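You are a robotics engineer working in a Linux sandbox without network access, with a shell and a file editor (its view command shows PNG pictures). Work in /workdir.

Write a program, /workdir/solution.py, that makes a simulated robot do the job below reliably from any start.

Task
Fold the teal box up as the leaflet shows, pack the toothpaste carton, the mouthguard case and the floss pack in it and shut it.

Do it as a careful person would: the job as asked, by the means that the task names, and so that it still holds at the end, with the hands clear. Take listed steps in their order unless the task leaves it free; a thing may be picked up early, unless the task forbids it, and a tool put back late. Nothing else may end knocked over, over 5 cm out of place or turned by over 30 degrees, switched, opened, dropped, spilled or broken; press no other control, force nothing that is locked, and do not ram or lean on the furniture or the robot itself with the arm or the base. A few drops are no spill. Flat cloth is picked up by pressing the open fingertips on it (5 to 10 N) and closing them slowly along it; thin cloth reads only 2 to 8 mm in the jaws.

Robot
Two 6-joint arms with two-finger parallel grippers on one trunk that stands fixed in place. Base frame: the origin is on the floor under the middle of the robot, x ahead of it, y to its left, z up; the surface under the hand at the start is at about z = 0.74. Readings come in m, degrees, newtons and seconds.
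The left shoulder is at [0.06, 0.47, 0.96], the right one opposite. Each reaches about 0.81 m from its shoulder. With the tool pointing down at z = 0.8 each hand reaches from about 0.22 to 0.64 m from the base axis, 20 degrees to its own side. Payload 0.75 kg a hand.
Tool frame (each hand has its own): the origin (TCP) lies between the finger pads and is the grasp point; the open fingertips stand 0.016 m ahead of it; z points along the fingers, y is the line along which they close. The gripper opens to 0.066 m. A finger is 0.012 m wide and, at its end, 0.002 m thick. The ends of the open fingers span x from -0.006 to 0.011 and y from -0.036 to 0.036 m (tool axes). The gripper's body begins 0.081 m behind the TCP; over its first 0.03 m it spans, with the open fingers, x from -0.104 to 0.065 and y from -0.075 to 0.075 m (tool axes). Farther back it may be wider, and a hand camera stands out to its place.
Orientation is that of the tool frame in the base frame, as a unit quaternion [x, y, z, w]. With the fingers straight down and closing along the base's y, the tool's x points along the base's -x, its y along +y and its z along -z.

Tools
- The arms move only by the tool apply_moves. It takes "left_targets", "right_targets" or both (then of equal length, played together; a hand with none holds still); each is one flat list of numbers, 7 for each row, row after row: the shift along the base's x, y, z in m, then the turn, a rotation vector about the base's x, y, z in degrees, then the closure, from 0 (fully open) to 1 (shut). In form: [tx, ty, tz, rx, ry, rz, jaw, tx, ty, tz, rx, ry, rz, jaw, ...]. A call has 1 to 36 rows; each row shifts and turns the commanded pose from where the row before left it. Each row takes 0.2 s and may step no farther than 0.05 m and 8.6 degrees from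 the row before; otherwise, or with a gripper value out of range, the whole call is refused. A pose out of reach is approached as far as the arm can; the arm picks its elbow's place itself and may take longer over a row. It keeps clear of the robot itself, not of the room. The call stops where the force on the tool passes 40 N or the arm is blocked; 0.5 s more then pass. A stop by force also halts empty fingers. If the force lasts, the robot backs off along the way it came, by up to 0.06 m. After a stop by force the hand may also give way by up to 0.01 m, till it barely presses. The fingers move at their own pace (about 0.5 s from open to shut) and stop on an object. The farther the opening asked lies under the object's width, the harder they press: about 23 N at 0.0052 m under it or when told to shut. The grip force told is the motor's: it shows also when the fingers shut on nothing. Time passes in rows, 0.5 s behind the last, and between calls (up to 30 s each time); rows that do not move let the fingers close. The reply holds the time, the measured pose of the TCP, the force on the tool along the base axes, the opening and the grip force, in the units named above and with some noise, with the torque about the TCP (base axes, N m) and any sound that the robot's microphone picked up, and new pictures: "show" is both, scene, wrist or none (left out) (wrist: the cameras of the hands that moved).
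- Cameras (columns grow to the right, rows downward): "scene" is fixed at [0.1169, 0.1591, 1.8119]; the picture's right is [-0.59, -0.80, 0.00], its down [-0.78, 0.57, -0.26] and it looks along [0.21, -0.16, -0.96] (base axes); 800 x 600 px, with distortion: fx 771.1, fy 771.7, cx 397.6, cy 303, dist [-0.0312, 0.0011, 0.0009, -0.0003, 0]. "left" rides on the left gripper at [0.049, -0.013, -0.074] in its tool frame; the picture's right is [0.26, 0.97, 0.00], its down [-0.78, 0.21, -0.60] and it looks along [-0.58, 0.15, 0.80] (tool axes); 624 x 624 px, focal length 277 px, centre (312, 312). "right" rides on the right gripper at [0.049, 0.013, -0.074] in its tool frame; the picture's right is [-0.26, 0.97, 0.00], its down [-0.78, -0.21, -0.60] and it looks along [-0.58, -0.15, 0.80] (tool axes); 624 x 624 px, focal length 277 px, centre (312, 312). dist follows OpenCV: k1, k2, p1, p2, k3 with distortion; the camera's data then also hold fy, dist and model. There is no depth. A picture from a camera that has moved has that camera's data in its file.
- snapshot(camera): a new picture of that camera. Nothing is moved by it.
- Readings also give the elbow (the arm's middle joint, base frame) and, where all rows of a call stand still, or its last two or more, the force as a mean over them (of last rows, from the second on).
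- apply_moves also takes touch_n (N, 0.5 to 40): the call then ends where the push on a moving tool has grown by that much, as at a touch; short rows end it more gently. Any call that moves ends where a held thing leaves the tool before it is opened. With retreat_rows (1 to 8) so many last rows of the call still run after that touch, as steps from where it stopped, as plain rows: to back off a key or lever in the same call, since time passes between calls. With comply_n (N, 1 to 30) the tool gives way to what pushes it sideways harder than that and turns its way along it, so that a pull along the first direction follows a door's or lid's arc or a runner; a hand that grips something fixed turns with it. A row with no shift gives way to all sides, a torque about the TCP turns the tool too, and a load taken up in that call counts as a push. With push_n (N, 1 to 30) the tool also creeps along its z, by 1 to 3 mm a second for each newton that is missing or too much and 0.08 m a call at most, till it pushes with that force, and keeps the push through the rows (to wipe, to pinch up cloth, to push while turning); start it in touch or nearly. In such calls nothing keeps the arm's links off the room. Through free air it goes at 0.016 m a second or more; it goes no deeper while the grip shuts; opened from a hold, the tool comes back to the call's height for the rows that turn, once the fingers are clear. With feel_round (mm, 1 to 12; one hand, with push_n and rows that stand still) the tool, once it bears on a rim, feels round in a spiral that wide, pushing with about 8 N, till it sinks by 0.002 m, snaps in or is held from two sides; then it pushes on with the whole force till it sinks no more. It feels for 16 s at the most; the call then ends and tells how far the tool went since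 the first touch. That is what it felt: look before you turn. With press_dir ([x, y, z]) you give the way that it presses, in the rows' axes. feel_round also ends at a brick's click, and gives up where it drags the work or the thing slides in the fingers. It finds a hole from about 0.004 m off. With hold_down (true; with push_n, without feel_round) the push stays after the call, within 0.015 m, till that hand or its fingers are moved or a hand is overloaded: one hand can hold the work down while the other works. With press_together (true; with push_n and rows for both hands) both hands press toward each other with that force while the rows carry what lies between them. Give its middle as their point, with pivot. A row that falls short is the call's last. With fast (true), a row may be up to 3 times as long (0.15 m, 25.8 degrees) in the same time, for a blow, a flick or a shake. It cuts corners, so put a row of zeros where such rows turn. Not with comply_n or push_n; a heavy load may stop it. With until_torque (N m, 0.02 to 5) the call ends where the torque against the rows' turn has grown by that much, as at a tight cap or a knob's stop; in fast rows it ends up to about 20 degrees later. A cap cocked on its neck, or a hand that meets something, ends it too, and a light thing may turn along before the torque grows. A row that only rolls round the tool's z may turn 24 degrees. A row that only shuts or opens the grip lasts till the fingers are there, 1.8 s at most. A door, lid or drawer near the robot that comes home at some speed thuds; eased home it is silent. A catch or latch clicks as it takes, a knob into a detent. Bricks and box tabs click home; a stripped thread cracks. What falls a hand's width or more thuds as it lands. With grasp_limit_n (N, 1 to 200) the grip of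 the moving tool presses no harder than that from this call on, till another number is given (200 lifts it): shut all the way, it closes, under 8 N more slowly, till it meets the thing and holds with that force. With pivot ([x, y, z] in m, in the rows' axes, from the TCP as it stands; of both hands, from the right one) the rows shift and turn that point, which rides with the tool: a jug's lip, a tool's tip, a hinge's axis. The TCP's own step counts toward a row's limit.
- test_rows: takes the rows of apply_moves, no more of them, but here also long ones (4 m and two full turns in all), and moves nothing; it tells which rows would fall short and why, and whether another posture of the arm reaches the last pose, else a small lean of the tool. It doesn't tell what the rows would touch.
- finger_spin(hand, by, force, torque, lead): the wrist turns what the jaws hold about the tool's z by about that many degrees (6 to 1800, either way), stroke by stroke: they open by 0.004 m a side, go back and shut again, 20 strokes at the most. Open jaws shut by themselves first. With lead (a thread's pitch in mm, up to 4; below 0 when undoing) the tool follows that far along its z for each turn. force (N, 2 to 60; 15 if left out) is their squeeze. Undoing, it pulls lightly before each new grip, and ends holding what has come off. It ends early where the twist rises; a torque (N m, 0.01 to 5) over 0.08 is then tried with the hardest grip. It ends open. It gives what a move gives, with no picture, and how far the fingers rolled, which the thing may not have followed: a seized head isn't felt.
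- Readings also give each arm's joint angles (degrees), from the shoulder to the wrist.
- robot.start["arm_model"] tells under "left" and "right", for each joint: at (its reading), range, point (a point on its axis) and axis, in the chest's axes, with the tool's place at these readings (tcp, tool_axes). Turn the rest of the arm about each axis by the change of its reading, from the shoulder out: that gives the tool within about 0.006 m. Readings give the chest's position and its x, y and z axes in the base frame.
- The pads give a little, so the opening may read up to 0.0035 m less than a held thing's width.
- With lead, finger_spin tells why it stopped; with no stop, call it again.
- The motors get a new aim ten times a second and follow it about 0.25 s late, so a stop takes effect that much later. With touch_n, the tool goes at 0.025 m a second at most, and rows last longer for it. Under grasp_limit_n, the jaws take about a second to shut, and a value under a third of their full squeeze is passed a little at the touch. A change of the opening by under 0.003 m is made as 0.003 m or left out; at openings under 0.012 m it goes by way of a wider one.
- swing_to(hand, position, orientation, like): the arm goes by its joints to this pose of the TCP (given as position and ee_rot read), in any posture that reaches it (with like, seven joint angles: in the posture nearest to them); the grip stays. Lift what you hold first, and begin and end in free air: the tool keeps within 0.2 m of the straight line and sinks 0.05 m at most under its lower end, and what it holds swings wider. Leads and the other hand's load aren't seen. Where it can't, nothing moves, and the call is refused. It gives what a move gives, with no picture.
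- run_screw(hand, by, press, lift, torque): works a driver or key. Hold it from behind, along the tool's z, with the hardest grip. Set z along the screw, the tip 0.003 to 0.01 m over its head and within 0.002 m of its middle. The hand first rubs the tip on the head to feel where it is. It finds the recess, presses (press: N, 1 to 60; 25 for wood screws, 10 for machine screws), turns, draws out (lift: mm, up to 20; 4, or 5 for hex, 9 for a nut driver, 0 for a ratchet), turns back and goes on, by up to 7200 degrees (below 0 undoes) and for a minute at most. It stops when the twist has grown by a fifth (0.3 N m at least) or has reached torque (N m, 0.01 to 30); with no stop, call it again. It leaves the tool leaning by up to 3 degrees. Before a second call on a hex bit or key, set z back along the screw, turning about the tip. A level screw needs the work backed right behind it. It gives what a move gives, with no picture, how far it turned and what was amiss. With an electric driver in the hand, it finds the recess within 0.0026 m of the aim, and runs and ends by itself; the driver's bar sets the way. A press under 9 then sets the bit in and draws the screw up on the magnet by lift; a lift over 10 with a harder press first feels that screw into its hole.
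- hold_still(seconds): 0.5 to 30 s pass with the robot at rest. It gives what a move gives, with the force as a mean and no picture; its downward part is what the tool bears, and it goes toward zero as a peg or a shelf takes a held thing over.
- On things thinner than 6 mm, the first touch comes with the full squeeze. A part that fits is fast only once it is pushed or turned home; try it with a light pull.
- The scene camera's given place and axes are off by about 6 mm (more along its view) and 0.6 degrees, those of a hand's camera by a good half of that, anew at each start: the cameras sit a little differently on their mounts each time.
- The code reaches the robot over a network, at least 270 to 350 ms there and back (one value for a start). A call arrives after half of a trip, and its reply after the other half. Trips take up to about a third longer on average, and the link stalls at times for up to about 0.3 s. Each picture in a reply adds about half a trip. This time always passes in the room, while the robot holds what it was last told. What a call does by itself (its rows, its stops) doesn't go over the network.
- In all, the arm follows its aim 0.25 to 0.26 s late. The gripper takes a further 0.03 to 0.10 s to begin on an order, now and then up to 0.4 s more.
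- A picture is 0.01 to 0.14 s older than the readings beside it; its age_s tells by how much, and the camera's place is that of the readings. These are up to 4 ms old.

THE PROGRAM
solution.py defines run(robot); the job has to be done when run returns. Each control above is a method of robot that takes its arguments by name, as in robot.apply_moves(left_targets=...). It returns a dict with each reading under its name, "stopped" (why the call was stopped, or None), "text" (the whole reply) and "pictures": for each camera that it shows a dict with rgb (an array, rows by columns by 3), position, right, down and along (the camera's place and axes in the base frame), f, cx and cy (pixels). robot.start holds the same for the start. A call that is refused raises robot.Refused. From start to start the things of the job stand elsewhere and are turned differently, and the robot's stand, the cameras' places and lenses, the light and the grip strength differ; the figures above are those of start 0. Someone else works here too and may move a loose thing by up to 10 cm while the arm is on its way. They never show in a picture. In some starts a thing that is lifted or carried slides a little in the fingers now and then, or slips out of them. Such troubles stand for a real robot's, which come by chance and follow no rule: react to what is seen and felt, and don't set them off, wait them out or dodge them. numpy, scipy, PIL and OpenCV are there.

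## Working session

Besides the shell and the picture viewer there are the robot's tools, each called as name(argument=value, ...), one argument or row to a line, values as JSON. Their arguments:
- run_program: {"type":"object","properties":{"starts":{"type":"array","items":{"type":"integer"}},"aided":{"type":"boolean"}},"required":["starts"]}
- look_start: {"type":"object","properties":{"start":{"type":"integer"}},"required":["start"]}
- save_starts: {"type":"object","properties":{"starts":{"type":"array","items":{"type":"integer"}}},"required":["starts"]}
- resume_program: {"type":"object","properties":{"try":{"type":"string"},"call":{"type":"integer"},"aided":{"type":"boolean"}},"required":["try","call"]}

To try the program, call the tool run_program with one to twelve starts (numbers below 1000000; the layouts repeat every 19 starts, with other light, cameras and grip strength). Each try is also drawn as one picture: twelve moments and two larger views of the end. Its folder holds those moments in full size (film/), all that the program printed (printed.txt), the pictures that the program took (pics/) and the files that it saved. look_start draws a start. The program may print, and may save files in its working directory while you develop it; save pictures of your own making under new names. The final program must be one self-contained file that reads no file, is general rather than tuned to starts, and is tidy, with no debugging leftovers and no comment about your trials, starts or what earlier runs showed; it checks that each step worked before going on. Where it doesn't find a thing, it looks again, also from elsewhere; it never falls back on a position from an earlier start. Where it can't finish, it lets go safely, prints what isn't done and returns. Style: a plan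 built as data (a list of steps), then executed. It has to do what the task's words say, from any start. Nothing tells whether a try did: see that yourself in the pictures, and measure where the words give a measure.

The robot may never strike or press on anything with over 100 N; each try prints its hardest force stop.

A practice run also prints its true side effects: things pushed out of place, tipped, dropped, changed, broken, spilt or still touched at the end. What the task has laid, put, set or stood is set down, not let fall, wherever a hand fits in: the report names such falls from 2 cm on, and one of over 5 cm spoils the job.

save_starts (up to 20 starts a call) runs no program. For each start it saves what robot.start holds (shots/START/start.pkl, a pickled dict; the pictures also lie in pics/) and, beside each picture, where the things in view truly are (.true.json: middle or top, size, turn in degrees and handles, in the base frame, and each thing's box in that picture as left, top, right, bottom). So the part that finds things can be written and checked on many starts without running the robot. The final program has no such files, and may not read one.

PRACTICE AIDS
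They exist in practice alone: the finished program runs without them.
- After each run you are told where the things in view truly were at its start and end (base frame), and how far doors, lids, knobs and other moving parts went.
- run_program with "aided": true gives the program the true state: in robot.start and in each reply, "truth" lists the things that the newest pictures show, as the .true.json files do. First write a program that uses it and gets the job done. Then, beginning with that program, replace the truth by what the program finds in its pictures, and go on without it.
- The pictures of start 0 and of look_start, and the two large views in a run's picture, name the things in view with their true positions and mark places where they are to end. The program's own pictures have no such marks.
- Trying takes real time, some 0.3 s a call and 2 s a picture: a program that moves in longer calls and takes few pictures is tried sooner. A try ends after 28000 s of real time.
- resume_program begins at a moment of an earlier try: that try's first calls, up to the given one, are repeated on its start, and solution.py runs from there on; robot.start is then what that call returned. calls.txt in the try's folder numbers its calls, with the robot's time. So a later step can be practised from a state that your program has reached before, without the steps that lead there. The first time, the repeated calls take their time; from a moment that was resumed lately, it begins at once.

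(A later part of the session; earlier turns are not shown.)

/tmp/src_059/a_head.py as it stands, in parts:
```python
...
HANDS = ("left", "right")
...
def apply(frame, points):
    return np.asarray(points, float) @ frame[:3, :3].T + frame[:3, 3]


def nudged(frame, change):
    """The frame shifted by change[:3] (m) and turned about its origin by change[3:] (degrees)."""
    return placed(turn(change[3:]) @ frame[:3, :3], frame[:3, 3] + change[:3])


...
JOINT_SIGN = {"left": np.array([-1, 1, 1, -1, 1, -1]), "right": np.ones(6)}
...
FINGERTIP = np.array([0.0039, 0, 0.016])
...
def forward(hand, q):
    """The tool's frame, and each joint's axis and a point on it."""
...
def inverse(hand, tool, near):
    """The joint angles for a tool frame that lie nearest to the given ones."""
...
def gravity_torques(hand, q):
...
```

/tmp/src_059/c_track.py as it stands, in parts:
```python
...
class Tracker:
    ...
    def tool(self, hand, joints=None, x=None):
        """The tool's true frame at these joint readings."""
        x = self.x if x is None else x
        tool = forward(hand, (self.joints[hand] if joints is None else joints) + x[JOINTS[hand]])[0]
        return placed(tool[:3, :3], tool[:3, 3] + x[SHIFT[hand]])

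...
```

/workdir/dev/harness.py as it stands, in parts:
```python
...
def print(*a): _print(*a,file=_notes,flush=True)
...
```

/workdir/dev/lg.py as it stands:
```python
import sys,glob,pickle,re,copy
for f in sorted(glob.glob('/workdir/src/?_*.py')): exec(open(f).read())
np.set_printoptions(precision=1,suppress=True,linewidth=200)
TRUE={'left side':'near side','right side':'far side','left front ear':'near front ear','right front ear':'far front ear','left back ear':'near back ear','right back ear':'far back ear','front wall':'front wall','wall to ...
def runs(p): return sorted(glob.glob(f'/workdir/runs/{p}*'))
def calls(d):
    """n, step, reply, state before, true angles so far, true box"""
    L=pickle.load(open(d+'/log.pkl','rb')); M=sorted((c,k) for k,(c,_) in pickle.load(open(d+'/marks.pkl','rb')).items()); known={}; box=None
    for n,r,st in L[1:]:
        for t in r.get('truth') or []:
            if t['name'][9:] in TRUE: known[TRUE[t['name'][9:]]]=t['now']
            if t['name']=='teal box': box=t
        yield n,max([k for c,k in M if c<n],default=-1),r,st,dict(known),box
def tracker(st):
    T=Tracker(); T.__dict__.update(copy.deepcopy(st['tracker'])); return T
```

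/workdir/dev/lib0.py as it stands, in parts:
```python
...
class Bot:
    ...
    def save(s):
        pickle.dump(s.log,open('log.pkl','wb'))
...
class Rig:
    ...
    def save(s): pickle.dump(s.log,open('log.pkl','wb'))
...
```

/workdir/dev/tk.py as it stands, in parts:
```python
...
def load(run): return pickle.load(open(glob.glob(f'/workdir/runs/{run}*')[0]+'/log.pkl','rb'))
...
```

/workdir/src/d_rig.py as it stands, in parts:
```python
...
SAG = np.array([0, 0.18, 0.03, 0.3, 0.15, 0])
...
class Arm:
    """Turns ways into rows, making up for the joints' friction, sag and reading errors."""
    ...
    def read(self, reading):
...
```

```bash
cd /workdir && cat src/c_track.py
```

```text
# ---------------------------------------------------------------- seeing

class Picture:
    def __init__(self, camera, data):
        self.camera, self.data, self.rgb = camera, data, data["rgb"]
        self.focal = np.array([data["f"], data.get("fy", data["f"])])
        self.centre = np.array([data["cx"], data["cy"]]) - 0.5
        given = np.column_stack([data["right"], data["down"], data["along"]])
        self.frame = placed(Rotation.from_matrix(given).as_matrix(), data["position"])
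        smooth = cv2.GaussianBlur(self.rgb.astype(np.float32), (0, 0), 0.7)
        r, g, b = np.moveaxis(smooth, 2, 0)
        self.brightness = smooth.max(2)
        self.chroma = (g + b) / 2 - r
        strength = (np.minimum(g, b) - r) / (g + r + 20)
        self.teal = (np.clip((strength - 0.08) / 0.1, 0, 1) * (b < 1.3 * g) * (g < 1.5 * b)).astype(np.float32)
        dark = ((self.brightness < 62) & (self.teal < 0.5)).astype(np.uint8)
        dark = cv2.dilate(cv2.morphologyEx(dark, cv2.MORPH_OPEN, np.ones((7, 7))), np.ones((7, 7)))
        self.clear = 1 - dark.astype(np.float32)

    def project(self, frame, points):
        local = (points - frame[:3, 3]) @ frame[:3, :3]
        x, y = np.moveaxis(local[..., :2] / np.maximum(local[..., 2:], 1e-3), -1, 0)
        k1, k2, p1, p2, k3 = self.data.get("dist", np.zeros(5))
        r = np.minimum(x * x + y * y, 2)
        gain = 1 + r * (k1 + r * (k2 + r * k3))
        bent = [x * gain + 2 * p1 * x * y + p2 * (r + 2 * x * x), y * gain + p1 * (r + 2 * y * y) + 2 * p2 * x * y]
        return np.stack(bent, -1) * self.focal + self.centre


def sample(image, pixels, order=1):
    return map_coordinates(image, np.moveaxis(pixels[..., ::-1], -1, 0), order=order)


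def profiles(pixels, normals, span):
    """Offsets up to span, and the pixels along each normal in half steps, 3 px farther both ways."""
    steps = np.arange(-span - 3, span + 3.01, 0.5)
    return steps[6:-6], pixels[:, None] + normals[:, None] * steps[:, None]


def best_offsets(offsets, strength):
    """Where each row of edge strengths peaks, to a fraction of a pixel, and how high."""
    row = np.arange(len(strength))
    peak = np.argmax(strength * np.exp(-0.5 * (offsets / offsets[-1]) ** 2), 1)
    before, at, after = (strength[row, np.clip(peak + k, 0, len(offsets) - 1)] for k in (-1, 0, 1))
    return offsets[peak] + 0.5 * np.clip((before - after) / (2 * (before - 2 * at + after) - 1e-6), -0.5, 0.5), at


def fit_mount(picture, width):
    """The hand camera's frame in the tool, found from the outline of the fingers."""
    points, along = [], []
    for s in (1, -1):
        for back in np.arange(2, 30, 1.5):
            points += [[8.72 + 0.207 * back, s * (width / 2 + 2.5 + 0.414 * back), 16 - back],
                       [-0.96 - 0.35 * back, s * (width / 2 + 0.094 * back), 16 - back]]
            along += [[0.207 * s, 0.414, -s], [0.35 * s, -0.094, s]]
        for x in np.linspace(0.5, 7.3, 10):
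            points.append([x, s * width / 2, 16])
            along.append([s, 0, 0])
    points, along = np.array(points) / 1000, np.array(along)
    prior, change = np.repeat([0.003, 0.3], 3), np.zeros(6)

    def seen(at, change):
        return picture.project(nudged(MOUNT[picture.camera], change), at)

    for span in (24, 16, 10, 5, 3):
        pixels = seen(points, change)
        normals = unit(seen(points + along * 1e-4, change) - pixels)[:, ::-1] * [1, -1]
        offsets, line = profiles(pixels, normals, span)
        grey = sample(picture.brightness, line)
        found, strength = best_offsets(offsets, np.where(grey[:, :-12] < 70, grey[:, 8:-4] - grey[:, 4:-8], 0))
        edges = pixels + normals * found[:, None]
        for _ in range(4):
            miss = np.sum((seen(points, change) - edges) * normals, 1)
            slope = np.column_stack([np.sum((seen(points, change + step) - edges) * normals, 1) - miss
                                     for step in np.diag(prior) / 100]) * 100
            weight = (strength > 15) / (1 + (5 * miss / span) ** 2)
            change -= prior * np.linalg.solve(slope.T @ (slope * weight[:, None]) + np.eye(6),
                                              slope.T @ (weight * miss) + change / prior)
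    return nudged(MOUNT[picture.camera], change), np.mean((strength > 15) & (np.abs(miss) < 0.7))


POSE, ANGLES, SCENE = slice(0, 3), slice(3, 17), slice(35, 41)
JOINTS = {"left": slice(17, 23), "right": slice(26, 32)}
SHIFT = {"left": slice(23, 26), "right": slice(32, 35)}
HAND_BALLS = [((0, 0, -0.14), 0.06), ((-0.095, 0, -0.115), 0.05), ((0.045, 0, -0.09), 0.04),
              ((0, 0.045, -0.09), 0.045), ((0, -0.045, -0.09), 0.045), ((0, 0, -0.035), 0.03)]
JOINT_DOUBT = np.array([1.0, 1.5, 1.5, 2.0, 2.0, 2.0])


class Tracker:
    """A Kalman filter over the box's pose and creases and the errors of both arms and the scene camera."""

    def __init__(self):
        arm = [*JOINT_DOUBT, 0.003, 0.003, 0.003]
        self.x = np.zeros(41)
        self.cov = np.diag(np.r_[0.02, 0.02, 5, np.full(14, 0.5), arm, arm, np.repeat([0.006, 0.6], 3)] ** 2)
        self.joints, self.width, self.mount = {}, dict.fromkeys(HANDS, OPEN), dict(MOUNT)
        self.random = np.random.default_rng(0)

    def angle(self, name):
        return self.x[2 + NAMES.index(name)]

    def doubt(self, name):
        i = 2 + NAMES.index(name)
        return np.sqrt(self.cov[i, i])

    def expect(self, name, angle, doubt):
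        i = 2 + NAMES.index(name)
        self.cov[i], self.cov[:, i] = 0, 0
        self.x[i], self.cov[i, i] = angle, doubt ** 2

    def may_have_slid(self, millimetres):
        self.cov[POSE, POSE] += np.diag([millimetres / 1000, millimetres / 1000, millimetres / 3]) ** 2

    def arm_moved(self, hand, joints):
        travel = np.abs(joints - self.joints.get(hand, joints))
        self.cov[JOINTS[hand], JOINTS[hand]] += np.diag(0.005 * travel)
        self.cov[SHIFT[hand], SHIFT[hand]] += np.eye(3) * 1e-8 * travel.sum()
        self.joints[hand] = joints

    def frames(self, x=None):
        x = self.x if x is None else x
        return panel_frames(x[POSE], x[ANGLES])

    def rim(self, x=None):
        frames = self.frames(x)
        return np.einsum("nij,nj->ni", frames[RIM_PANEL, :3, :3], RIM_POINT) + frames[RIM_PANEL, :3, 3]

    def tool(self, hand, joints=None, x=None):
        """The tool's true frame at these joint readings."""
        x = self.x if x is None else x
        tool = forward(hand, (self.joints[hand] if joints is None else joints) + x[JOINTS[hand]])[0]
        return placed(tool[:3, :3], tool[:3, 3] + x[SHIFT[hand]])

    def camera(self, picture, x=None):
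        x = self.x if x is None else x
        if picture.camera == "scene":
            return nudged(picture.frame, x[SCENE])
        return self.tool(picture.camera, x=x) @ self.mount[picture.camera]

    def hidden(self, picture, eye, points):
        """Which points the robot's own arms or base plate hide."""
        rays = points - eye
        hidden = (picture.camera == "scene") & (eye[0] + rays[:, 0] * (0.84 - eye[2]) / rays[:, 2] < 0.185)
        for hand in HANDS:
            links = forward(hand, self.joints[hand] + self.x[JOINTS[hand]])[2][[0, 2, 3]]
            balls = [(c, 0.055) for a, b in zip(links, links[1:]) for c in np.linspace(a, b, 8)]
            balls += [(apply(self.tool(hand), c), radius) for c, radius in HAND_BALLS]
            if hand == picture.camera:
                knuckles = [(0.017, side * (self.width[hand] / 2000 + 0.014), -0.043) for side in (1, -1)]
                balls = [(c, 0.017) for c in apply(self.tool(hand), knuckles)]
            for centre, radius in balls:
                nearest = np.clip(rays @ (centre - eye) / np.sum(rays * rays, 1), 0, 1)
                hidden |= np.linalg.norm(eye + rays * nearest[:, None] - centre, axis=1) < radius
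        return hidden

    def edges(self, picture, x, probe=1.5, ignore=()):
        """The rim points at which teal should end: panel, point, pixel, outward normal and m per pixel."""
        frames, camera = self.frames(x), self.camera(picture, x)
        eye = camera[:3, 3]
        points = self.rim(x)
        along = np.einsum("nij,nj->ni", frames[RIM_PANEL, :3, :3], RIM_ALONG)
        pixels, depth = picture.project(camera, points), (points - eye) @ camera[:3, 2]
        keep = np.flatnonzero((depth > 0.02) & (sample(picture.clear, pixels) > 0.5) & ~np.isin(RIM_PANEL, ignore))
        keep = keep[~self.hidden(picture, eye, points[keep])]
        keep = keep[cast_rays(frames, eye, points[keep])[0] > 1 - 0.0005 / depth[keep]]
        points, pixels, along = points[keep], pixels[keep], along[keep]
        tangents = picture.project(camera, points + along * 1e-4) - pixels
        normals = unit(tangents)[:, ::-1] * [1, -1]
        across = unit(np.cross(along, points - eye))
        rate = np.sum((picture.project(camera, points + across * 1e-4) - pixels) * normals, 1) / 1e-4
        across /= np.where(np.abs(rate) < 1, 1, rate)[:, None]
        ahead, behind = (cast_rays(frames, eye, points + s * probe * across)[1] for s in (1, -1))
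        out = np.where(behind, 1, -1)[:, None]
        lit = np.cross(along, frames[RIM_PANEL[keep], :3, 2])[:, 2] > 0.3
        beyond, within = (cast_rays(frames, eye, points + px * out * across)[1] for px in (2.5 * probe, -4))
        use = (ahead != behind) & within & (lit | ~beyond)
        return RIM_PANEL[keep][use], points[use], pixels[use], (normals * out)[use], (across * out)[use]

    def slopes(self, picture, x, panels, points, across):
        """How many pixels each edge point moves outward for a change of each state."""
        frames, pull = self.frames(x), across / np.sum(across * across, 1, keepdims=True)

        def about(axis, pivot):
            return np.radians(np.sum(pull * np.cross(axis, points - pivot), 1))

        slopes = np.zeros((len(points), 41))
        slopes[:, POSE] = np.column_stack([pull[:, :2], about(EZ, frames[0, :3, 3])])
        for i in range(1, len(NAMES)):
            slopes[:, 2 + i] = CARRIED_BY[panels, i] * about(frames[i, :3, :3] @ CREASE_AXIS[i],
                                                            apply(frames[i], CREASE_POINT[i]))
        hand = picture.camera
        if hand == "scene":
            eye = self.camera(picture, x)[:3, 3]
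            slopes[:, SCENE] = -np.column_stack([pull, *(about(axis, eye) for axis in np.eye(3))])
        else:
            _, joint_axes, pivots = forward(hand, self.joints[hand] + x[JOINTS[hand]])
            slopes[:, JOINTS[hand]] = -np.column_stack(list(map(about, joint_axes, pivots + x[SHIFT[hand]])))
            slopes[:, SHIFT[hand]] = -pull
        return slopes

    @staticmethod
    def find_edges(picture, pixels, normals, span):
        """How far outward of each pixel the teal ends, and whether it does so within span."""
        offsets, line = profiles(pixels, normals, span)
        chroma, teal, clear = (sample(image, line) for image in (picture.chroma, picture.teal, picture.clear))
        faded = (teal[:, 9:-3] < 0.5) | (np.minimum(chroma[:, 7:-5], chroma[:, 9:-3]) < 0.55 * chroma[:, 2:-10])
        ends = (teal[:, 2:-10] > 0.7) & faded & (clear[:, 8:-4] > 0.9)
        found, strength = best_offsets(offsets, (chroma[:, 4:-8] - chroma[:, 8:-4]) * ends)
        return found, strength > 6

    def align_roughly(self, picture, x, ignore):
        """A random search within the present doubt for the state that covers the teal best."""
        root = np.linalg.cholesky(self.cov + 1e-12 * np.eye(41))
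        mean, spread = np.linalg.solve(root, x - self.x), np.eye(41) * 1.3
        for blur in (10, 6, 3):
            x = self.x + root @ mean
            panels, points, pixels, normals, across = (a[::2] for a in self.edges(picture, x, 4, ignore))
            if len(panels) < 10:
                break
            slopes = self.slopes(picture, x, panels, points, across) @ root
            basis = np.linalg.svd(slopes, full_matrices=False)[2][:8]
            cover = cv2.GaussianBlur((picture.teal - 0.5) * picture.clear, (0, 0), blur / 2)
            step, doubt = np.zeros(len(basis)), basis @ spread @ basis.T
            for _ in range(4):
                trials = np.vstack([step, self.random.multivariate_normal(step, doubt, 400)])
                moved = pixels + (trials @ (slopes @ basis.T).T)[..., None] * normals
                score = (sample(cover, moved - blur * normals, 0) - sample(cover, moved + blur * normals, 0)).sum(1)
                best = trials[np.argsort(np.sum((mean + trials @ basis) ** 2, 1) - 2 * score)[:30]]
                step, doubt = best.mean(0), np.cov(best.T) + 0.15 * doubt
            mean, spread = mean + step @ basis, spread * 0.3
        return self.x + root @ mean

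    def align(self, picture, x, spans, ignore=()):
        """Fit the edges; returns the state and its covariance."""
        cov = self.cov
        for span in spans:
            panels, points, pixels, normals, across = self.edges(picture, x, ignore=ignore)
            found, ok = self.find_edges(picture, pixels, normals, span)
            slopes = self.slopes(picture, x, panels, points, across)
            wanted = found + slopes @ (x - self.x)
            for _ in range(4):
                miss = wanted - slopes @ (x - self.x)
                weight = ok / (1 + (4 * miss / span) ** 2) / (1.5 + span / 4) ** 2
                cov = np.linalg.solve(np.eye(41) + self.cov @ slopes.T @ (slopes * weight[:, None]), self.cov)
                x = self.x + cov @ slopes.T @ (weight * wanted)
        return x, (cov + cov.T) / 2

    def agreement(self, picture, x, span=2):
        """For each panel, how many of its edge points were found and how many were expected."""
        panels, _, pixels, normals, _ = self.edges(picture, x)
        ok = self.find_edges(picture, pixels, normals, span)[1]
        return np.bincount(panels, ok, len(NAMES)), np.bincount(panels, minlength=len(NAMES))

    def scan(self, picture, name, angles):
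        """How well the picture agrees with each of these angles of a crease."""
        x, scores = self.x.copy(), []
        for x[2 + NAMES.index(name)] in angles:
            found, expected = self.agreement(picture, x)
            scores.append(np.sum(found - 0.5 * expected))
        return np.array(scores)

    def search(self, picture, turns):
        """Look for the box all over the table, turned by any of these angles from its last known yaw."""
        camera, cell = self.camera(picture), 0.004
        eye, pose = camera[:3, 3], self.x[POSE].copy()
        grid = np.stack(np.meshgrid(np.arange(-0.3, 1.1, cell), np.arange(-0.9, 0.9, cell)), -1)
        ground = np.concatenate([grid, np.full_like(grid[..., :1], TABLE)], -1)
        view = sample((picture.teal - 0.5) * picture.clear, picture.project(camera, ground))
        view[self.hidden(picture, eye, ground.reshape(-1, 3)).reshape(view.shape)] = 0
        shape = np.zeros((181, 181), np.uint8)
        for frame, name in zip(self.frames(), NAMES):
            rays = apply(frame, [(x / 1000, y / 1000, 0) for x, y in PANELS[name][3]]) - eye
            shadow = eye[:2] + rays[:, :2] * (TABLE - eye[2]) / rays[:, 2:]
            cv2.fillConvexPoly(shape, np.int32(np.round((shadow - pose[:2]) / cell + 90)), 1)
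        pattern = 2 * shape.astype(np.float32) - cv2.dilate(shape, np.ones((11, 11)))
        matches = []
        for angle in turns:
            turned = cv2.warpAffine(pattern, cv2.getRotationMatrix2D((90, 90), -float(angle), 1), (181, 181))
            _, score, _, (column, row) = cv2.minMaxLoc(cv2.matchTemplate(view, turned, cv2.TM_CCORR))
            matches.append((score, *grid[row + 90, column + 90], wrap(pose[2] + angle)))
        self.x[POSE] = max(matches)[1:]
        self.cov[POSE], self.cov[:, POSE] = 0, 0
        self.may_have_slid(10)

    def update(self, picture):
        """Take a picture in. Returns the share of the expected edges that it shows; a poor fit is dropped.

        Panels whose angle is in much doubt are left out."""
        unsure = [i for i in range(1, len(NAMES)) if self.doubt(NAMES[i]) > 8]
        ignore = CARRIED_BY[:, unsure].any(1)
        x = self.align_roughly(picture, self.x, np.flatnonzero(ignore))
        x, cov = self.align(picture, x, (10, 6, 4, 3, 2), np.flatnonzero(ignore))
        found, expected = (counts[~ignore].sum() for counts in self.agreement(picture, x))
        share = found / max(expected, 40)
        if share >= 0.6:
            self.x, self.cov = x, cov
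        return share
```

```bash
cd /workdir && cat > /tmp/q.py <<'E'
exec(open('/workdir/dev/lg.py').read())
np.set_printoptions(precision=1,suppress=True,linewidth=200)
def show(run,a,b,h):
    for n,s,r,st,k,bx in calls(runs(run)[0]):
        if a<=n<=b and h+'_position' in r:
            A=st['arms'][h]; q=np.array(r[h+'_joint angles'])[[0,1,3,4,5,6]]*JOINT_SIGN[h]
            cq=inverse(h,A['command'],q)
            print(n,r['args'][0],len(r['args'][1].get(h+'_targets',[]))//7,'q',q,'cmd',cq,'F',np.round(r[h+'_contact_force']),'w',round(r[h+'_grip_width']*1000,1),(r['stopped'] or '')[:30],'REACH'*('out of reach' in r['text']))
show('060_start122',85,90,'left'); print(); show('060_start117',211,216,'left')
E
python3 /tmp/q.py
```

```text
85 apply_moves 2 q [-41.4  39.8  90.   11.1  40.2  46.7] cmd [-42.   40.5  91.3  11.1  41.   46.1] F [ 16. -12.  17.] w 63.5  
86 apply_moves 2 q [-42.5  38.5  93.1  15.   36.9  42.6] cmd [-42.9  39.2  94.   15.   37.6  42.1] F [ 9. -6. 18.] w 55.4  
87 hold_still 0 q [-42.8  38.4  93.6  14.8  37.1  42.6] cmd [-42.9  39.2  94.   15.   37.6  42.1] F [ 2. -3. 19.] w 42.1  
88 apply_moves 1 q [-42.7  38.4  93.6  15.   37.   42.6] cmd [-42.9  39.2  94.   15.   37.6  42.1] F [ 2. -1.  1.] w 45.1  REACH
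89 apply_moves 4 q [-42.5  37.8  94.8  16.4  33.5  41.1] cmd [-42.5  35.7  91.9  14.8  38.5  42.7] F [  4.  -5. -10.] w 45.3  

211 apply_moves 3 q [-50.6  33.9 108.2  58.8  31.7 -14.5] cmd [-51.4  33.4 109.2  59.3  32.  -15. ] F [ 9. -5.  3.] w 45.0  
212 apply_moves 3 q [-54.2  34.5 112.4  79.6  35.6 -37.2] cmd [-55.1  35.7 113.5  79.9  35.8 -37.7] F [ 5. -2. 18.] w 44.0  
213 hold_still 0 q [-54.3  34.5 112.4  79.9  35.6 -37.4] cmd [-55.1  35.7 113.5  79.9  35.8 -37.7] F [ 5. -1. 18.] w 44.3  
214 apply_moves 1 q [-54.3  34.5 112.4  80.2  35.7 -37.5] cmd [-55.1  35.7 113.5  79.9  35.8 -37.7] F [-0. -0.  1.] w 47.4  REACH
215 apply_moves 3 q [-54.3  34.6 113.1  86.   35.3 -44.8] cmd [-54.3  33.8 111.6  80.   35.5 -36.9] F [-4.  5.  3.] w 47.7  
```

```bash
cd /workdir && grep -H REACH runs/05*/notes.txt runs/04*/notes.txt | cut -c6-170 | tail -12; cat > /tmp/q2.py <<'E'
exec(open('/tmp/q.py').read().split("show('060")[0])
import collections
for d in runs('060'):
    L=list(calls(d))
    for i,(n,s,r,st,k,bx) in enumerate(L):
        if r.get('stopped') and 'left the tool' in r['stopped']:
            a=r['args'][1]; hs=[h for h in HANDS if h+'_targets' in a]
            if len(a[hs[0]+'_targets'])==7:
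                p=L[i-1][2]
                print(d[-3:],n,'step',s,hs,[ (h[0],np.round(p.get(h+'_contact_force',[0,0,0])[2]),np.round(r[h+'_contact_force'][2]),round(st['arms'][h]['push'][2])) for h in HANDS])
E
python3 /tmp/q2.py | sed 's/np.float64//g; s/np.int64//g' | head -30
```

```text
051_start9/notes.txt:87 REACH  row 4 (row 4: the arm would meet the robot's body; short by 0.01 m and 1.0 degrees)
051_start9/notes.txt:91 REACH  row 1 (row 1: the arm would meet the robot's body; short by 0.007 m and 1.0 degrees)
051_start9/notes.txt:95 REACH  row 4 (row 4: the arm would meet the robot's body; short by 0.01 m and 0.0 degrees)
052_start100/notes.txt:267 REACH  row 1 (row 1: the arm can't take that pose from this posture; short by 0.0 m and 3.0 degrees)
052_start100/notes.txt:584 REACH  row 1 (row 1: the arm would meet the robot's body; short by 0.004 m and 0.0 degrees)
052_start100/notes.txt:585 REACH  row 1 (row 1: the arm would meet the robot's body; short by 0.011 m and 1.0 degrees)
052_start104/notes.txt:451 REACH  row 1 (row 1: the arm would meet the robot's body; short by 0.01 m and 1.0 degrees)
052_start99/notes.txt:514 REACH  row 4 (row 4: joint 2 at its end (1 is at the shoulder); short by 0.004 m and 0.0 degrees)
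052_start99/notes.txt:528 REACH  row 5 (row 5: the arm would meet the other arm; short by 0.01 m and 0.0 degrees)
052_start99/notes.txt:529 REACH  row 1 (row 1: the arm would meet the other arm; short by 0.022 m and 3.0 degrees)
054_start95/notes.txt:818 REACH  row 1 (row 1: the arm can't take that pose from this posture; short by 0.006 m and 2.0 degrees)
045_start0/notes.txt:660 REACH  row 2 (row 2: the arm would meet the other arm; short by 0.01 m and 1.0 degrees)
115 210 step 4 ['left'] [('l', (27.0), (2.0), -15), ('r', (0.0), (-1.0), 0)]
115 525 step 9 ['right'] [('l', (24.0), (-0.0), -14), ('r', (16.0), (1.0), -7)]
115 530 step 9 ['right'] [('l', (0.0), (1.0), -14), ('r', (16.0), (0.0), -9)]
116 498 step 9 ['right'] [('l', (24.0), (1.0), -14), ('r', (16.0), (0.0), -9)]
118 179 step 4 ['left'] [('l', (11.0), (1.0), -15), ('r', (-2.0), (-3.0), 0)]
118 181 step 4 ['left'] [('l', (2.0), (-1.0), -15), ('r', (-2.0), (-2.0), 0)]
119 539 step 9 ['right'] [('l', (2.0), (1.0), -14), ('r', (14.0), (0.0), -9)]
119 541 step 9 ['right'] [('l', (1.0), (1.0), -14), ('r', (9.0), (1.0), -8)]
119 553 step 9 ['left'] [('l', (5.0), (1.0), -6), ('r', (-0.0), (-0.0), -8)]
120 533 step 9 ['right'] [('l', (24.0), (3.0), -14), ('r', (19.0), (-0.0), -9)]
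123 229 step 4 ['left'] [('l', (15.0), (2.0), -15), ('r', (-1.0), (-1.0), 0)]
131 218 step 4 ['left'] [('l', (33.0), (2.0), -15), ('r', (-0.0), (-1.0), 0)]
```

```bash
cd /workdir && cat > /tmp/q2.py <<'E'
exec(open('/tmp/q.py').read().split("show('060")[0])
show('051_start9',86,88,'left');print();show('052_start100',265,268,'left');print();show('052_start100',583,586,'left'); print(); show('054_start95',816,819,'left')
E
python3 /tmp/q2.py
```

```text
86 apply_moves 18 q [-18.7  14.4 122.3 -13.9  45.1 103.3] cmd [-18.7  14.3 122.7 -14.4  44.8 104.1] F [2. 0. 6.] w 0.0  
87 apply_moves 4 q [-18.3  22.5 123.3 -17.1  36.3 108.1] cmd [-18.4  22.5 123.9 -17.4  35.6 108.1] F [ 1. -1.  6.] w 0.0  REACH
88 apply_moves 1 q [-18.3  22.6 123.3 -17.2  36.2 108.1] cmd [-18.2  22.5 123.6 -17.3  36.1 108.2] F [ 1. -1.  6.] w 0.0  

265 apply_moves 1 q [-54.4  31.3 108.3   3.   37.3  25.5] cmd [-54.7  33.3 108.7   1.9  38.4  25.7] F [ 1.  6. 24.] w 47.0  
266 apply_moves 3 q [-52.3  32.3 105.7  -2.5  41.5  31.7] cmd [-51.6  34.5 105.5  -3.1  42.2  32.7] F [-11.  10.  28.] w 44.1  
267 apply_moves 1 q [-52.3  32.3 105.6  -2.8  41.8  32. ] cmd [-51.6  34.5 105.5  -3.1  42.2  32.7] F [-2.  2.  0.] w 47.7  REACH
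268 apply_moves 4 q [-52.3  30.1 108.9  -3.   37.3  32.6] cmd [-52.1  29.1 105.8  -2.8  42.9  32.2] F [ 6. -9. -7.] w 47.5  

583 apply_moves 1 q [-72.6  43.4  75.   20.1  41.6   2.1] cmd [-72.1  45.4  76.3  19.6  41.6   2.2] F [-4.  6. 26.] w 0.0  
584 apply_moves 2 q [-72.6  43.4  75.   20.   41.7   2.3] cmd [-72.1  46.9  76.8  19.4  41.7   2.1] F [-6.  6. 30.] w 0.0  REACH
585 apply_moves 1 q [-72.6  43.4  74.9  20.   41.7   2.3] cmd [-72.1  47.7  77.   19.4  41.7   2.1] F [-6.  5. 29.] w 0.0  REACH
586 apply_moves 1 q [-72.6  43.4  74.9  20.   41.7   2.3] cmd [-72.5  42.9  75.2  20.2  41.5   2.2] F [-4.  5. 28.] w 0.0  

816 apply_moves 2 q [-30.2  22.6 115.4 -66.3  38.7  20.5] cmd [-31.   22.5 115.2 -67.2  38.4  20.9] F [-10.  10.   4.] w 0.0  
817 apply_moves 11 q [ -51.7   10.1  126.7 -115.9    8.    50.9] cmd [ -52.4    8.4  126.7 -114.8    7.8   49.5] F [10. -7. -6.] w 65.8  
818 apply_moves 5 q [-52.9  10.1 124.9 -66.3   5.9   1.4] cmd [-59.6  16.7 108.5  16.   32.3 -77.1] F [-6. 10.  5.] w 66.0  REACH
819 apply_moves 0 q [-52.9  10.2 124.7 -65.1   5.9   0.7] cmd [-59.6  16.7 108.5  16.   32.3 -77.1] F [-6.  8.  3.] w 65.8  
```

```bash
cd /workdir && cat > /tmp/q2.py <<'E'
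exec(open('/tmp/q.py').read().split("show('060")[0])
import collections
rows=[]
for d in runs('060'):
    L=list(calls(d))
    for i,(n,s,r,st,k,bx) in enumerate(L):
        a=r['args'][1]
        if 'grasp_limit_n' in a:
            h=[h for h in HANDS if h+'_targets' in a][0]; p=L[i-1][2]
            if h+'_position' not in p: continue
            A=st['arms'][h]
            if A['push'][2]<-6 and not r['stopped']:
                F0,F1=p[h+'_contact_force'][2],r[h+'_contact_force'][2]
                op=r[h+'_grip_width']>p[h+'_grip_width']+0.0005
                rows.append((d[-3:],n,s,op,p[h+'_finger_force']>2.5,F0>8 and F1<4,'out of reach' in r['text'],p['args'][0],round(p[h+'_grip_width']*1000),round(r[h+'_grip_width']*1000),p[h+'_finger_force'],round(F0),round(F1)))
print(collections.Counter(r[3:8] for r in rows))
for r in [r for r in rows if r[5]][:14]: print(r)
E
python3 /tmp/q2.py
```

```text
Counter({(False, False, False, False, 'apply_moves'): 398, (True, False, False, False, 'hold_still'): 80, (True, True, False, False, 'hold_still'): 78, (False, True, False, False, 'apply_moves'): 37, (True, False, True, False, 'hold_still'): 26, (True, True, True, False, 'hold_still'): 13, (True, True, False, False, 'apply_moves'): 8, (False, True, False, False, 'hold_still'): 7, (True, False, False, False, 'apply_moves'): 3, (False, False, False, False, 'hold_still'): 3, (True, False, True, True, 'hold_still'): 3, (True, True, True, True, 'hold_still'): 2, (True, True, True, False, 'apply_moves'): 2})
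('114', 325, 5, True, True, True, False, 'hold_still', 9, 13, 10.7, 23, 2)
('114', 453, 8, True, False, True, False, 'hold_still', 32, 35, 0.1, 14, 1)
('116', 274, 5, True, True, True, False, 'hold_still', 55, 58, 6.1, 21, 3)
('116', 448, 8, True, True, True, False, 'hold_still', 53, 55, 9.1, 13, 2)
('117', 214, 4, True, True, True, True, 'hold_still', 44, 47, 6.3, 18, 1)
('117', 262, 4, True, True, True, True, 'hold_still', 10, 14, 12.3, 27, 1)
('118', 493, 8, True, False, True, False, 'hold_still', 34, 37, 0.0, 12, 1)
('119', 100, 4, True, False, True, False, 'hold_still', 44, 47, 0.1, 17, 1)
('119', 161, 4, True, False, True, False, 'hold_still', 30, 34, 0.7, 10, 2)
('119', 236, 5, True, False, True, False, 'hold_still', 43, 46, 0.0, 19, 2)
('119', 253, 5, True, False, True, False, 'hold_still', 40, 43, 0.0, 9, 3)
('119', 303, 5, True, True, True, False, 'hold_still', 13, 15, 8.0, 23, 2)
('119', 603, 10, True, False, True, False, 'hold_still', 36, 38, 0.0, 11, 3)
('119', 635, 10, True, True, True, False, 'hold_still', 39, 41, 8.0, 11, 0)
```

```bash
cd /workdir && cat > /tmp/q3.py <<'E'
exec(open('/workdir/dev/lg.py').read())
import collections
out=[]
for d in runs('060'):
    for n,s,r,st,k,bx in calls(d):
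        if r['args'][0]!='apply_moves' or r['stopped']: continue
        for h in HANDS:
            if h+'_targets' not in r['args'][1]: continue
            A=st['arms'][h]; T=tracker(st); B=Arm(h,T,r); q=B.joints
            cq=inverse(h,A['command'],q); tool,ax,pts=forward(h,q)
            J=np.hstack([np.cross(ax,tool[:3,3]-pts),ax])
            tau=J@np.r_[r[h+'_contact_force'],r[h+'_moment']]
            out.append((int(d[-3:]),n,s,h=='left',*(q-cq),*tau,*gravity_torques(h,q),*q,*r[h+'_contact_force'],A['push'][2]))
np.save('/tmp/tau.npy',np.array(out))
E
python3 /tmp/q3.py; cat > /tmp/q4.py <<'E'
import numpy as np
np.set_printoptions(precision=2,suppress=True,linewidth=200)
D=np.load('/tmp/tau.npy'); e=D[:,4:10]; tau=D[:,10:16]; g=D[:,16:22]
for j in range(6):
    X=np.c_[tau[:,j],g[:,j],np.ones(len(D))]; w=np.ones(len(D))
    for _ in range(20):
        c=np.linalg.lstsq(X*w[:,None],e[:,j]*w,rcond=None)[0]; res=e[:,j]-X@c; w=1/np.sqrt(1+(res/0.3)**2)
    print(j,c,'K',1/c[0],np.percentile(abs(res),[50,80,90,95,99]))
E
python3 /tmp/q4.py
```

```text
0 [0.27 0.   0.02] K 3.649244749963769 [0.18 0.36 0.48 0.59 0.91]
1 [0.29 0.01 0.67] K 3.471743685906631 [0.57 1.19 1.64 1.97 2.58]
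2 [ 0.12  0.03 -0.02] K 8.243796913324381 [0.25 0.52 0.73 0.96 2.15]
3 [ 0.51 -0.66  0.03] K 1.950877309030525 [0.24 0.52 0.73 0.96 1.57]
4 [ 0.04 -0.26  0.03] K 23.15087696536443 [0.31 0.61 0.81 1.03 3.25]
5 [ 1.04  0.4  -0.02] K 0.9593446999276641 [0.3  0.63 0.86 1.1  1.68]
```

```bash
cd /workdir && cat > /tmp/q2.py <<'E'
exec(open('/tmp/q.py').read().split("show('060")[0])
for d in runs('060')+runs('059')+runs('058'):
    L=list(calls(d))
    for i,(n,s,r,st,k,bx) in enumerate(L):
        a=r['args'][1]
        if 'grasp_limit_n' in a and 'right_targets' in a and i and 'left_position' in L[i-1][2]:
            p=L[i-1][2]
            if st['arms']['left']['push'][2]<-6 and not r['stopped'] and r['right_grip_width']>p['right_grip_width']+0.0005:
                print(d[-12:],n,s,'L',round(p['left_contact_force'][2]),round(r['left_contact_force'][2]),'R',np.round(p['right_contact_force']),np.round(r['right_contact_force']),r.get('heard'))
E
python3 /tmp/q2.py | head -24
```

```text
060_start114 407 7 L 22 23 R [11. 15. -4.] [ 9. 12. -4.] None
060_start114 419 7 L 24 22 R [10. 15. -7.] [ 4.  7. -8.] None
060_start115 382 7 L 24 24 R [11. 16. -4.] [ 1.  2. -5.] None
060_start115 394 7 L 24 23 R [10. 14. -6.] [ 9. 15. -6.] None
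060_start116 413 7 L 20 22 R [12. 16. -5.] [12. 13. -6.] None
060_start116 425 7 L 22 21 R [ 9. 16. -7.] [ 9. 15. -5.] None
060_start117 489 7 L 25 25 R [ 9. 12. -5.] [3. 2. 0.] None
060_start117 501 7 L 24 24 R [ 9. 14. -7.] [ 9. 14. -6.] None
060_start118 416 7 L 21 22 R [ 5.  9. -6.] [-4. -4. -0.] None
060_start118 428 7 L 22 21 R [ 7. 14. -6.] [0. 2. 1.] None
060_start119 395 7 L 22 22 R [14. 16. -6.] [ 4.  4. -5.] None
060_start119 407 7 L 21 22 R [ 9. 16. -7.] [ 7. 14. -5.] None
060_start119 564 9 L 36 36 R [-1. -1.  0.] [-4. -5. -1.] None
060_start119 572 9 L 38 36 R [-4. -5.  0.] [-0. -1.  0.] None
060_start120 414 7 L 24 24 R [10. 13. -4.] [ 9. 10. -4.] None
060_start120 426 7 L 23 24 R [ 9. 13. -6.] [ 3.  4. -7.] None
060_start121 521 7 L 26 26 R [14. 16. -4.] [10. 13. -6.] None
060_start121 533 7 L 26 26 R [ 7. 12. -6.] [ 3.  5. -7.] None
060_start123 424 7 L 26 26 R [12. 14. -3.] [ 6.  7. -4.] None
060_start123 436 7 L 26 25 R [ 9. 15. -6.] [ 9. 14. -6.] None
060_start123 529 9 L 34 34 R [5. 4. 1.] [ -7. -10.  -1.] click, click
060_start124 372 7 L 25 25 R [ 7. 10. -4.] [ 9. 10. -4.] None
060_start124 384 7 L 23 24 R [ 9. 14. -5.] [ 8. 14. -6.] None
060_start131 420 7 L 23 21 R [ 7.  9. -8.] [ 2.  3. -6.] None
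```

```bash
cd /workdir && cat > /tmp/q4.py <<'E'
import numpy as np
np.set_printoptions(precision=2,suppress=True,linewidth=200)
D=np.load('/tmp/tau.npy'); e=D[:,4:10]; tau=D[:,10:16]; g=D[:,16:22]
K=np.array([2.8, 2.85, 5.3, 2.2, 4.0, 1.0])
r=e-tau/K
for s in np.unique(D[:,0]):
    print(int(s),*[np.median(r[(D[:,0]==s)&(D[:,3]==h)&(D[:,-1]==0)],0)[:3] for h in (1,0)],'pushed L',np.median(r[(D[:,0]==s)&(D[:,3]==1)&(D[:,-1]<-12)],0)[:3])
E
python3 /tmp/q4.py
```

```text
114 [0.02 0.87 0.09] [ 0.03  1.07 -0.01] pushed L [0.19 1.71 0.1 ]
115 [0.   0.78 0.02] [-0.04  0.95 -0.04] pushed L [0.16 1.79 0.17]
116 [-0.03  0.68  0.04] [-0.06  0.99  0.02] pushed L [0.18 2.36 0.31]
117 [0.01 0.77 0.11] [-0.03  0.94  0.05] pushed L [0.24 1.83 0.28]
118 [-0.06  0.69  0.14] [-0.01  0.96 -0.13] pushed L [0.21 1.46 0.28]
119 [0.07 0.83 0.01] [-0.01  1.03  0.01] pushed L [0.15 1.33 0.17]
120 [-0.03  0.83  0.11] [0.02 0.93 0.09] pushed L [0.21 1.76 0.16]
121 [0.02 0.76 0.08] [ 0.    0.91 -0.01] pushed L [0.07 2.15 0.5 ]
122 [0.02 0.64 0.31] [0.02 1.06 0.03] pushed L [0.16 0.98 0.44]
123 [0.   0.91 0.03] [-0.04  1.16  0.06] pushed L [0.1  1.44 0.11]
124 [-0.02  0.76  0.04] [0.01 0.93 0.03] pushed L [0.2  1.64 0.2 ]
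131 [0.01 0.72 0.06] [-0.04  0.87  0.01] pushed L [0.16 1.3  0.29]
```

```bash
cd /workdir && cat > /tmp/q5.py <<'E'
exec(open('/workdir/dev/lg.py').read())
np.set_printoptions(precision=2,suppress=True,linewidth=200)
S=[]
for d in runs('060'):
    prev={}
    for n,s,r,st,k,bx in calls(d):
        if 'left_position' not in r: continue
        T=tracker(st)
        for h in HANDS:
            A=st['arms'][h]; q=Arm(h,T,r).joints
            tg=r['args'][1].get(h+'_targets')
            if tg and len(tg)<36*7 and h in prev and not r['stopped'] and not A['push'].any() and not prev[h][2] and 'out of reach' not in r['text']:
                tool=forward(h,q)[0]
                if tool[2,3]>0.80 and forward(h,prev[h][0])[0][2,3]>0.80: S.append((h,prev[h][0],prev[h][1],np.reshape(tg,(-1,7))[:,:6],q,A['slack']))
            if tg or r['stopped']: prev[h]=(q,A['slack'],A['push'].any() or bool(r['stopped']) or (tg and len(tg)==36*7))
print(len(S))
def res(c,sag):
    out=[]
    for h,q0,s0,rows,q1,s1 in S:
        f=lambda q,s: forward(h,q+s-sag*gravity_torques(h,q)+np.array([0,c,0,0,0,0]))[0]
        F=f(q0,s0)
        for row in rows: F=nudged(F,row)
        out.append((apply(F,FINGERTIP)-apply(f(q1,s1),FINGERTIP))*1000)
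    out=np.array(out); return np.median(abs(out),0),np.percentile(abs(out),90,0)
for c,s2 in ((0,.18),(0.7,.18),(0,.07),(0.4,.13),(1.1,.25)):
    sag=SAG.copy(); sag[1]=s2; print(c,s2,*res(c,sag))
E
python3 /tmp/q5.py
```

```text
1010
0 0.18 [0.99 1.46 1.55] [2.87 3.71 4.04]
0.7 0.18 [1.57 1.88 2.48] [4.25 4.5  5.94]
0 0.07 [1.33 2.02 3.98] [3.71 4.68 9.15]
0.4 0.13 [1.49 1.95 3.19] [4.08 4.58 7.33]
1.1 0.25 [1.67 1.76 1.7 ] [4.45 4.32 4.41]
```

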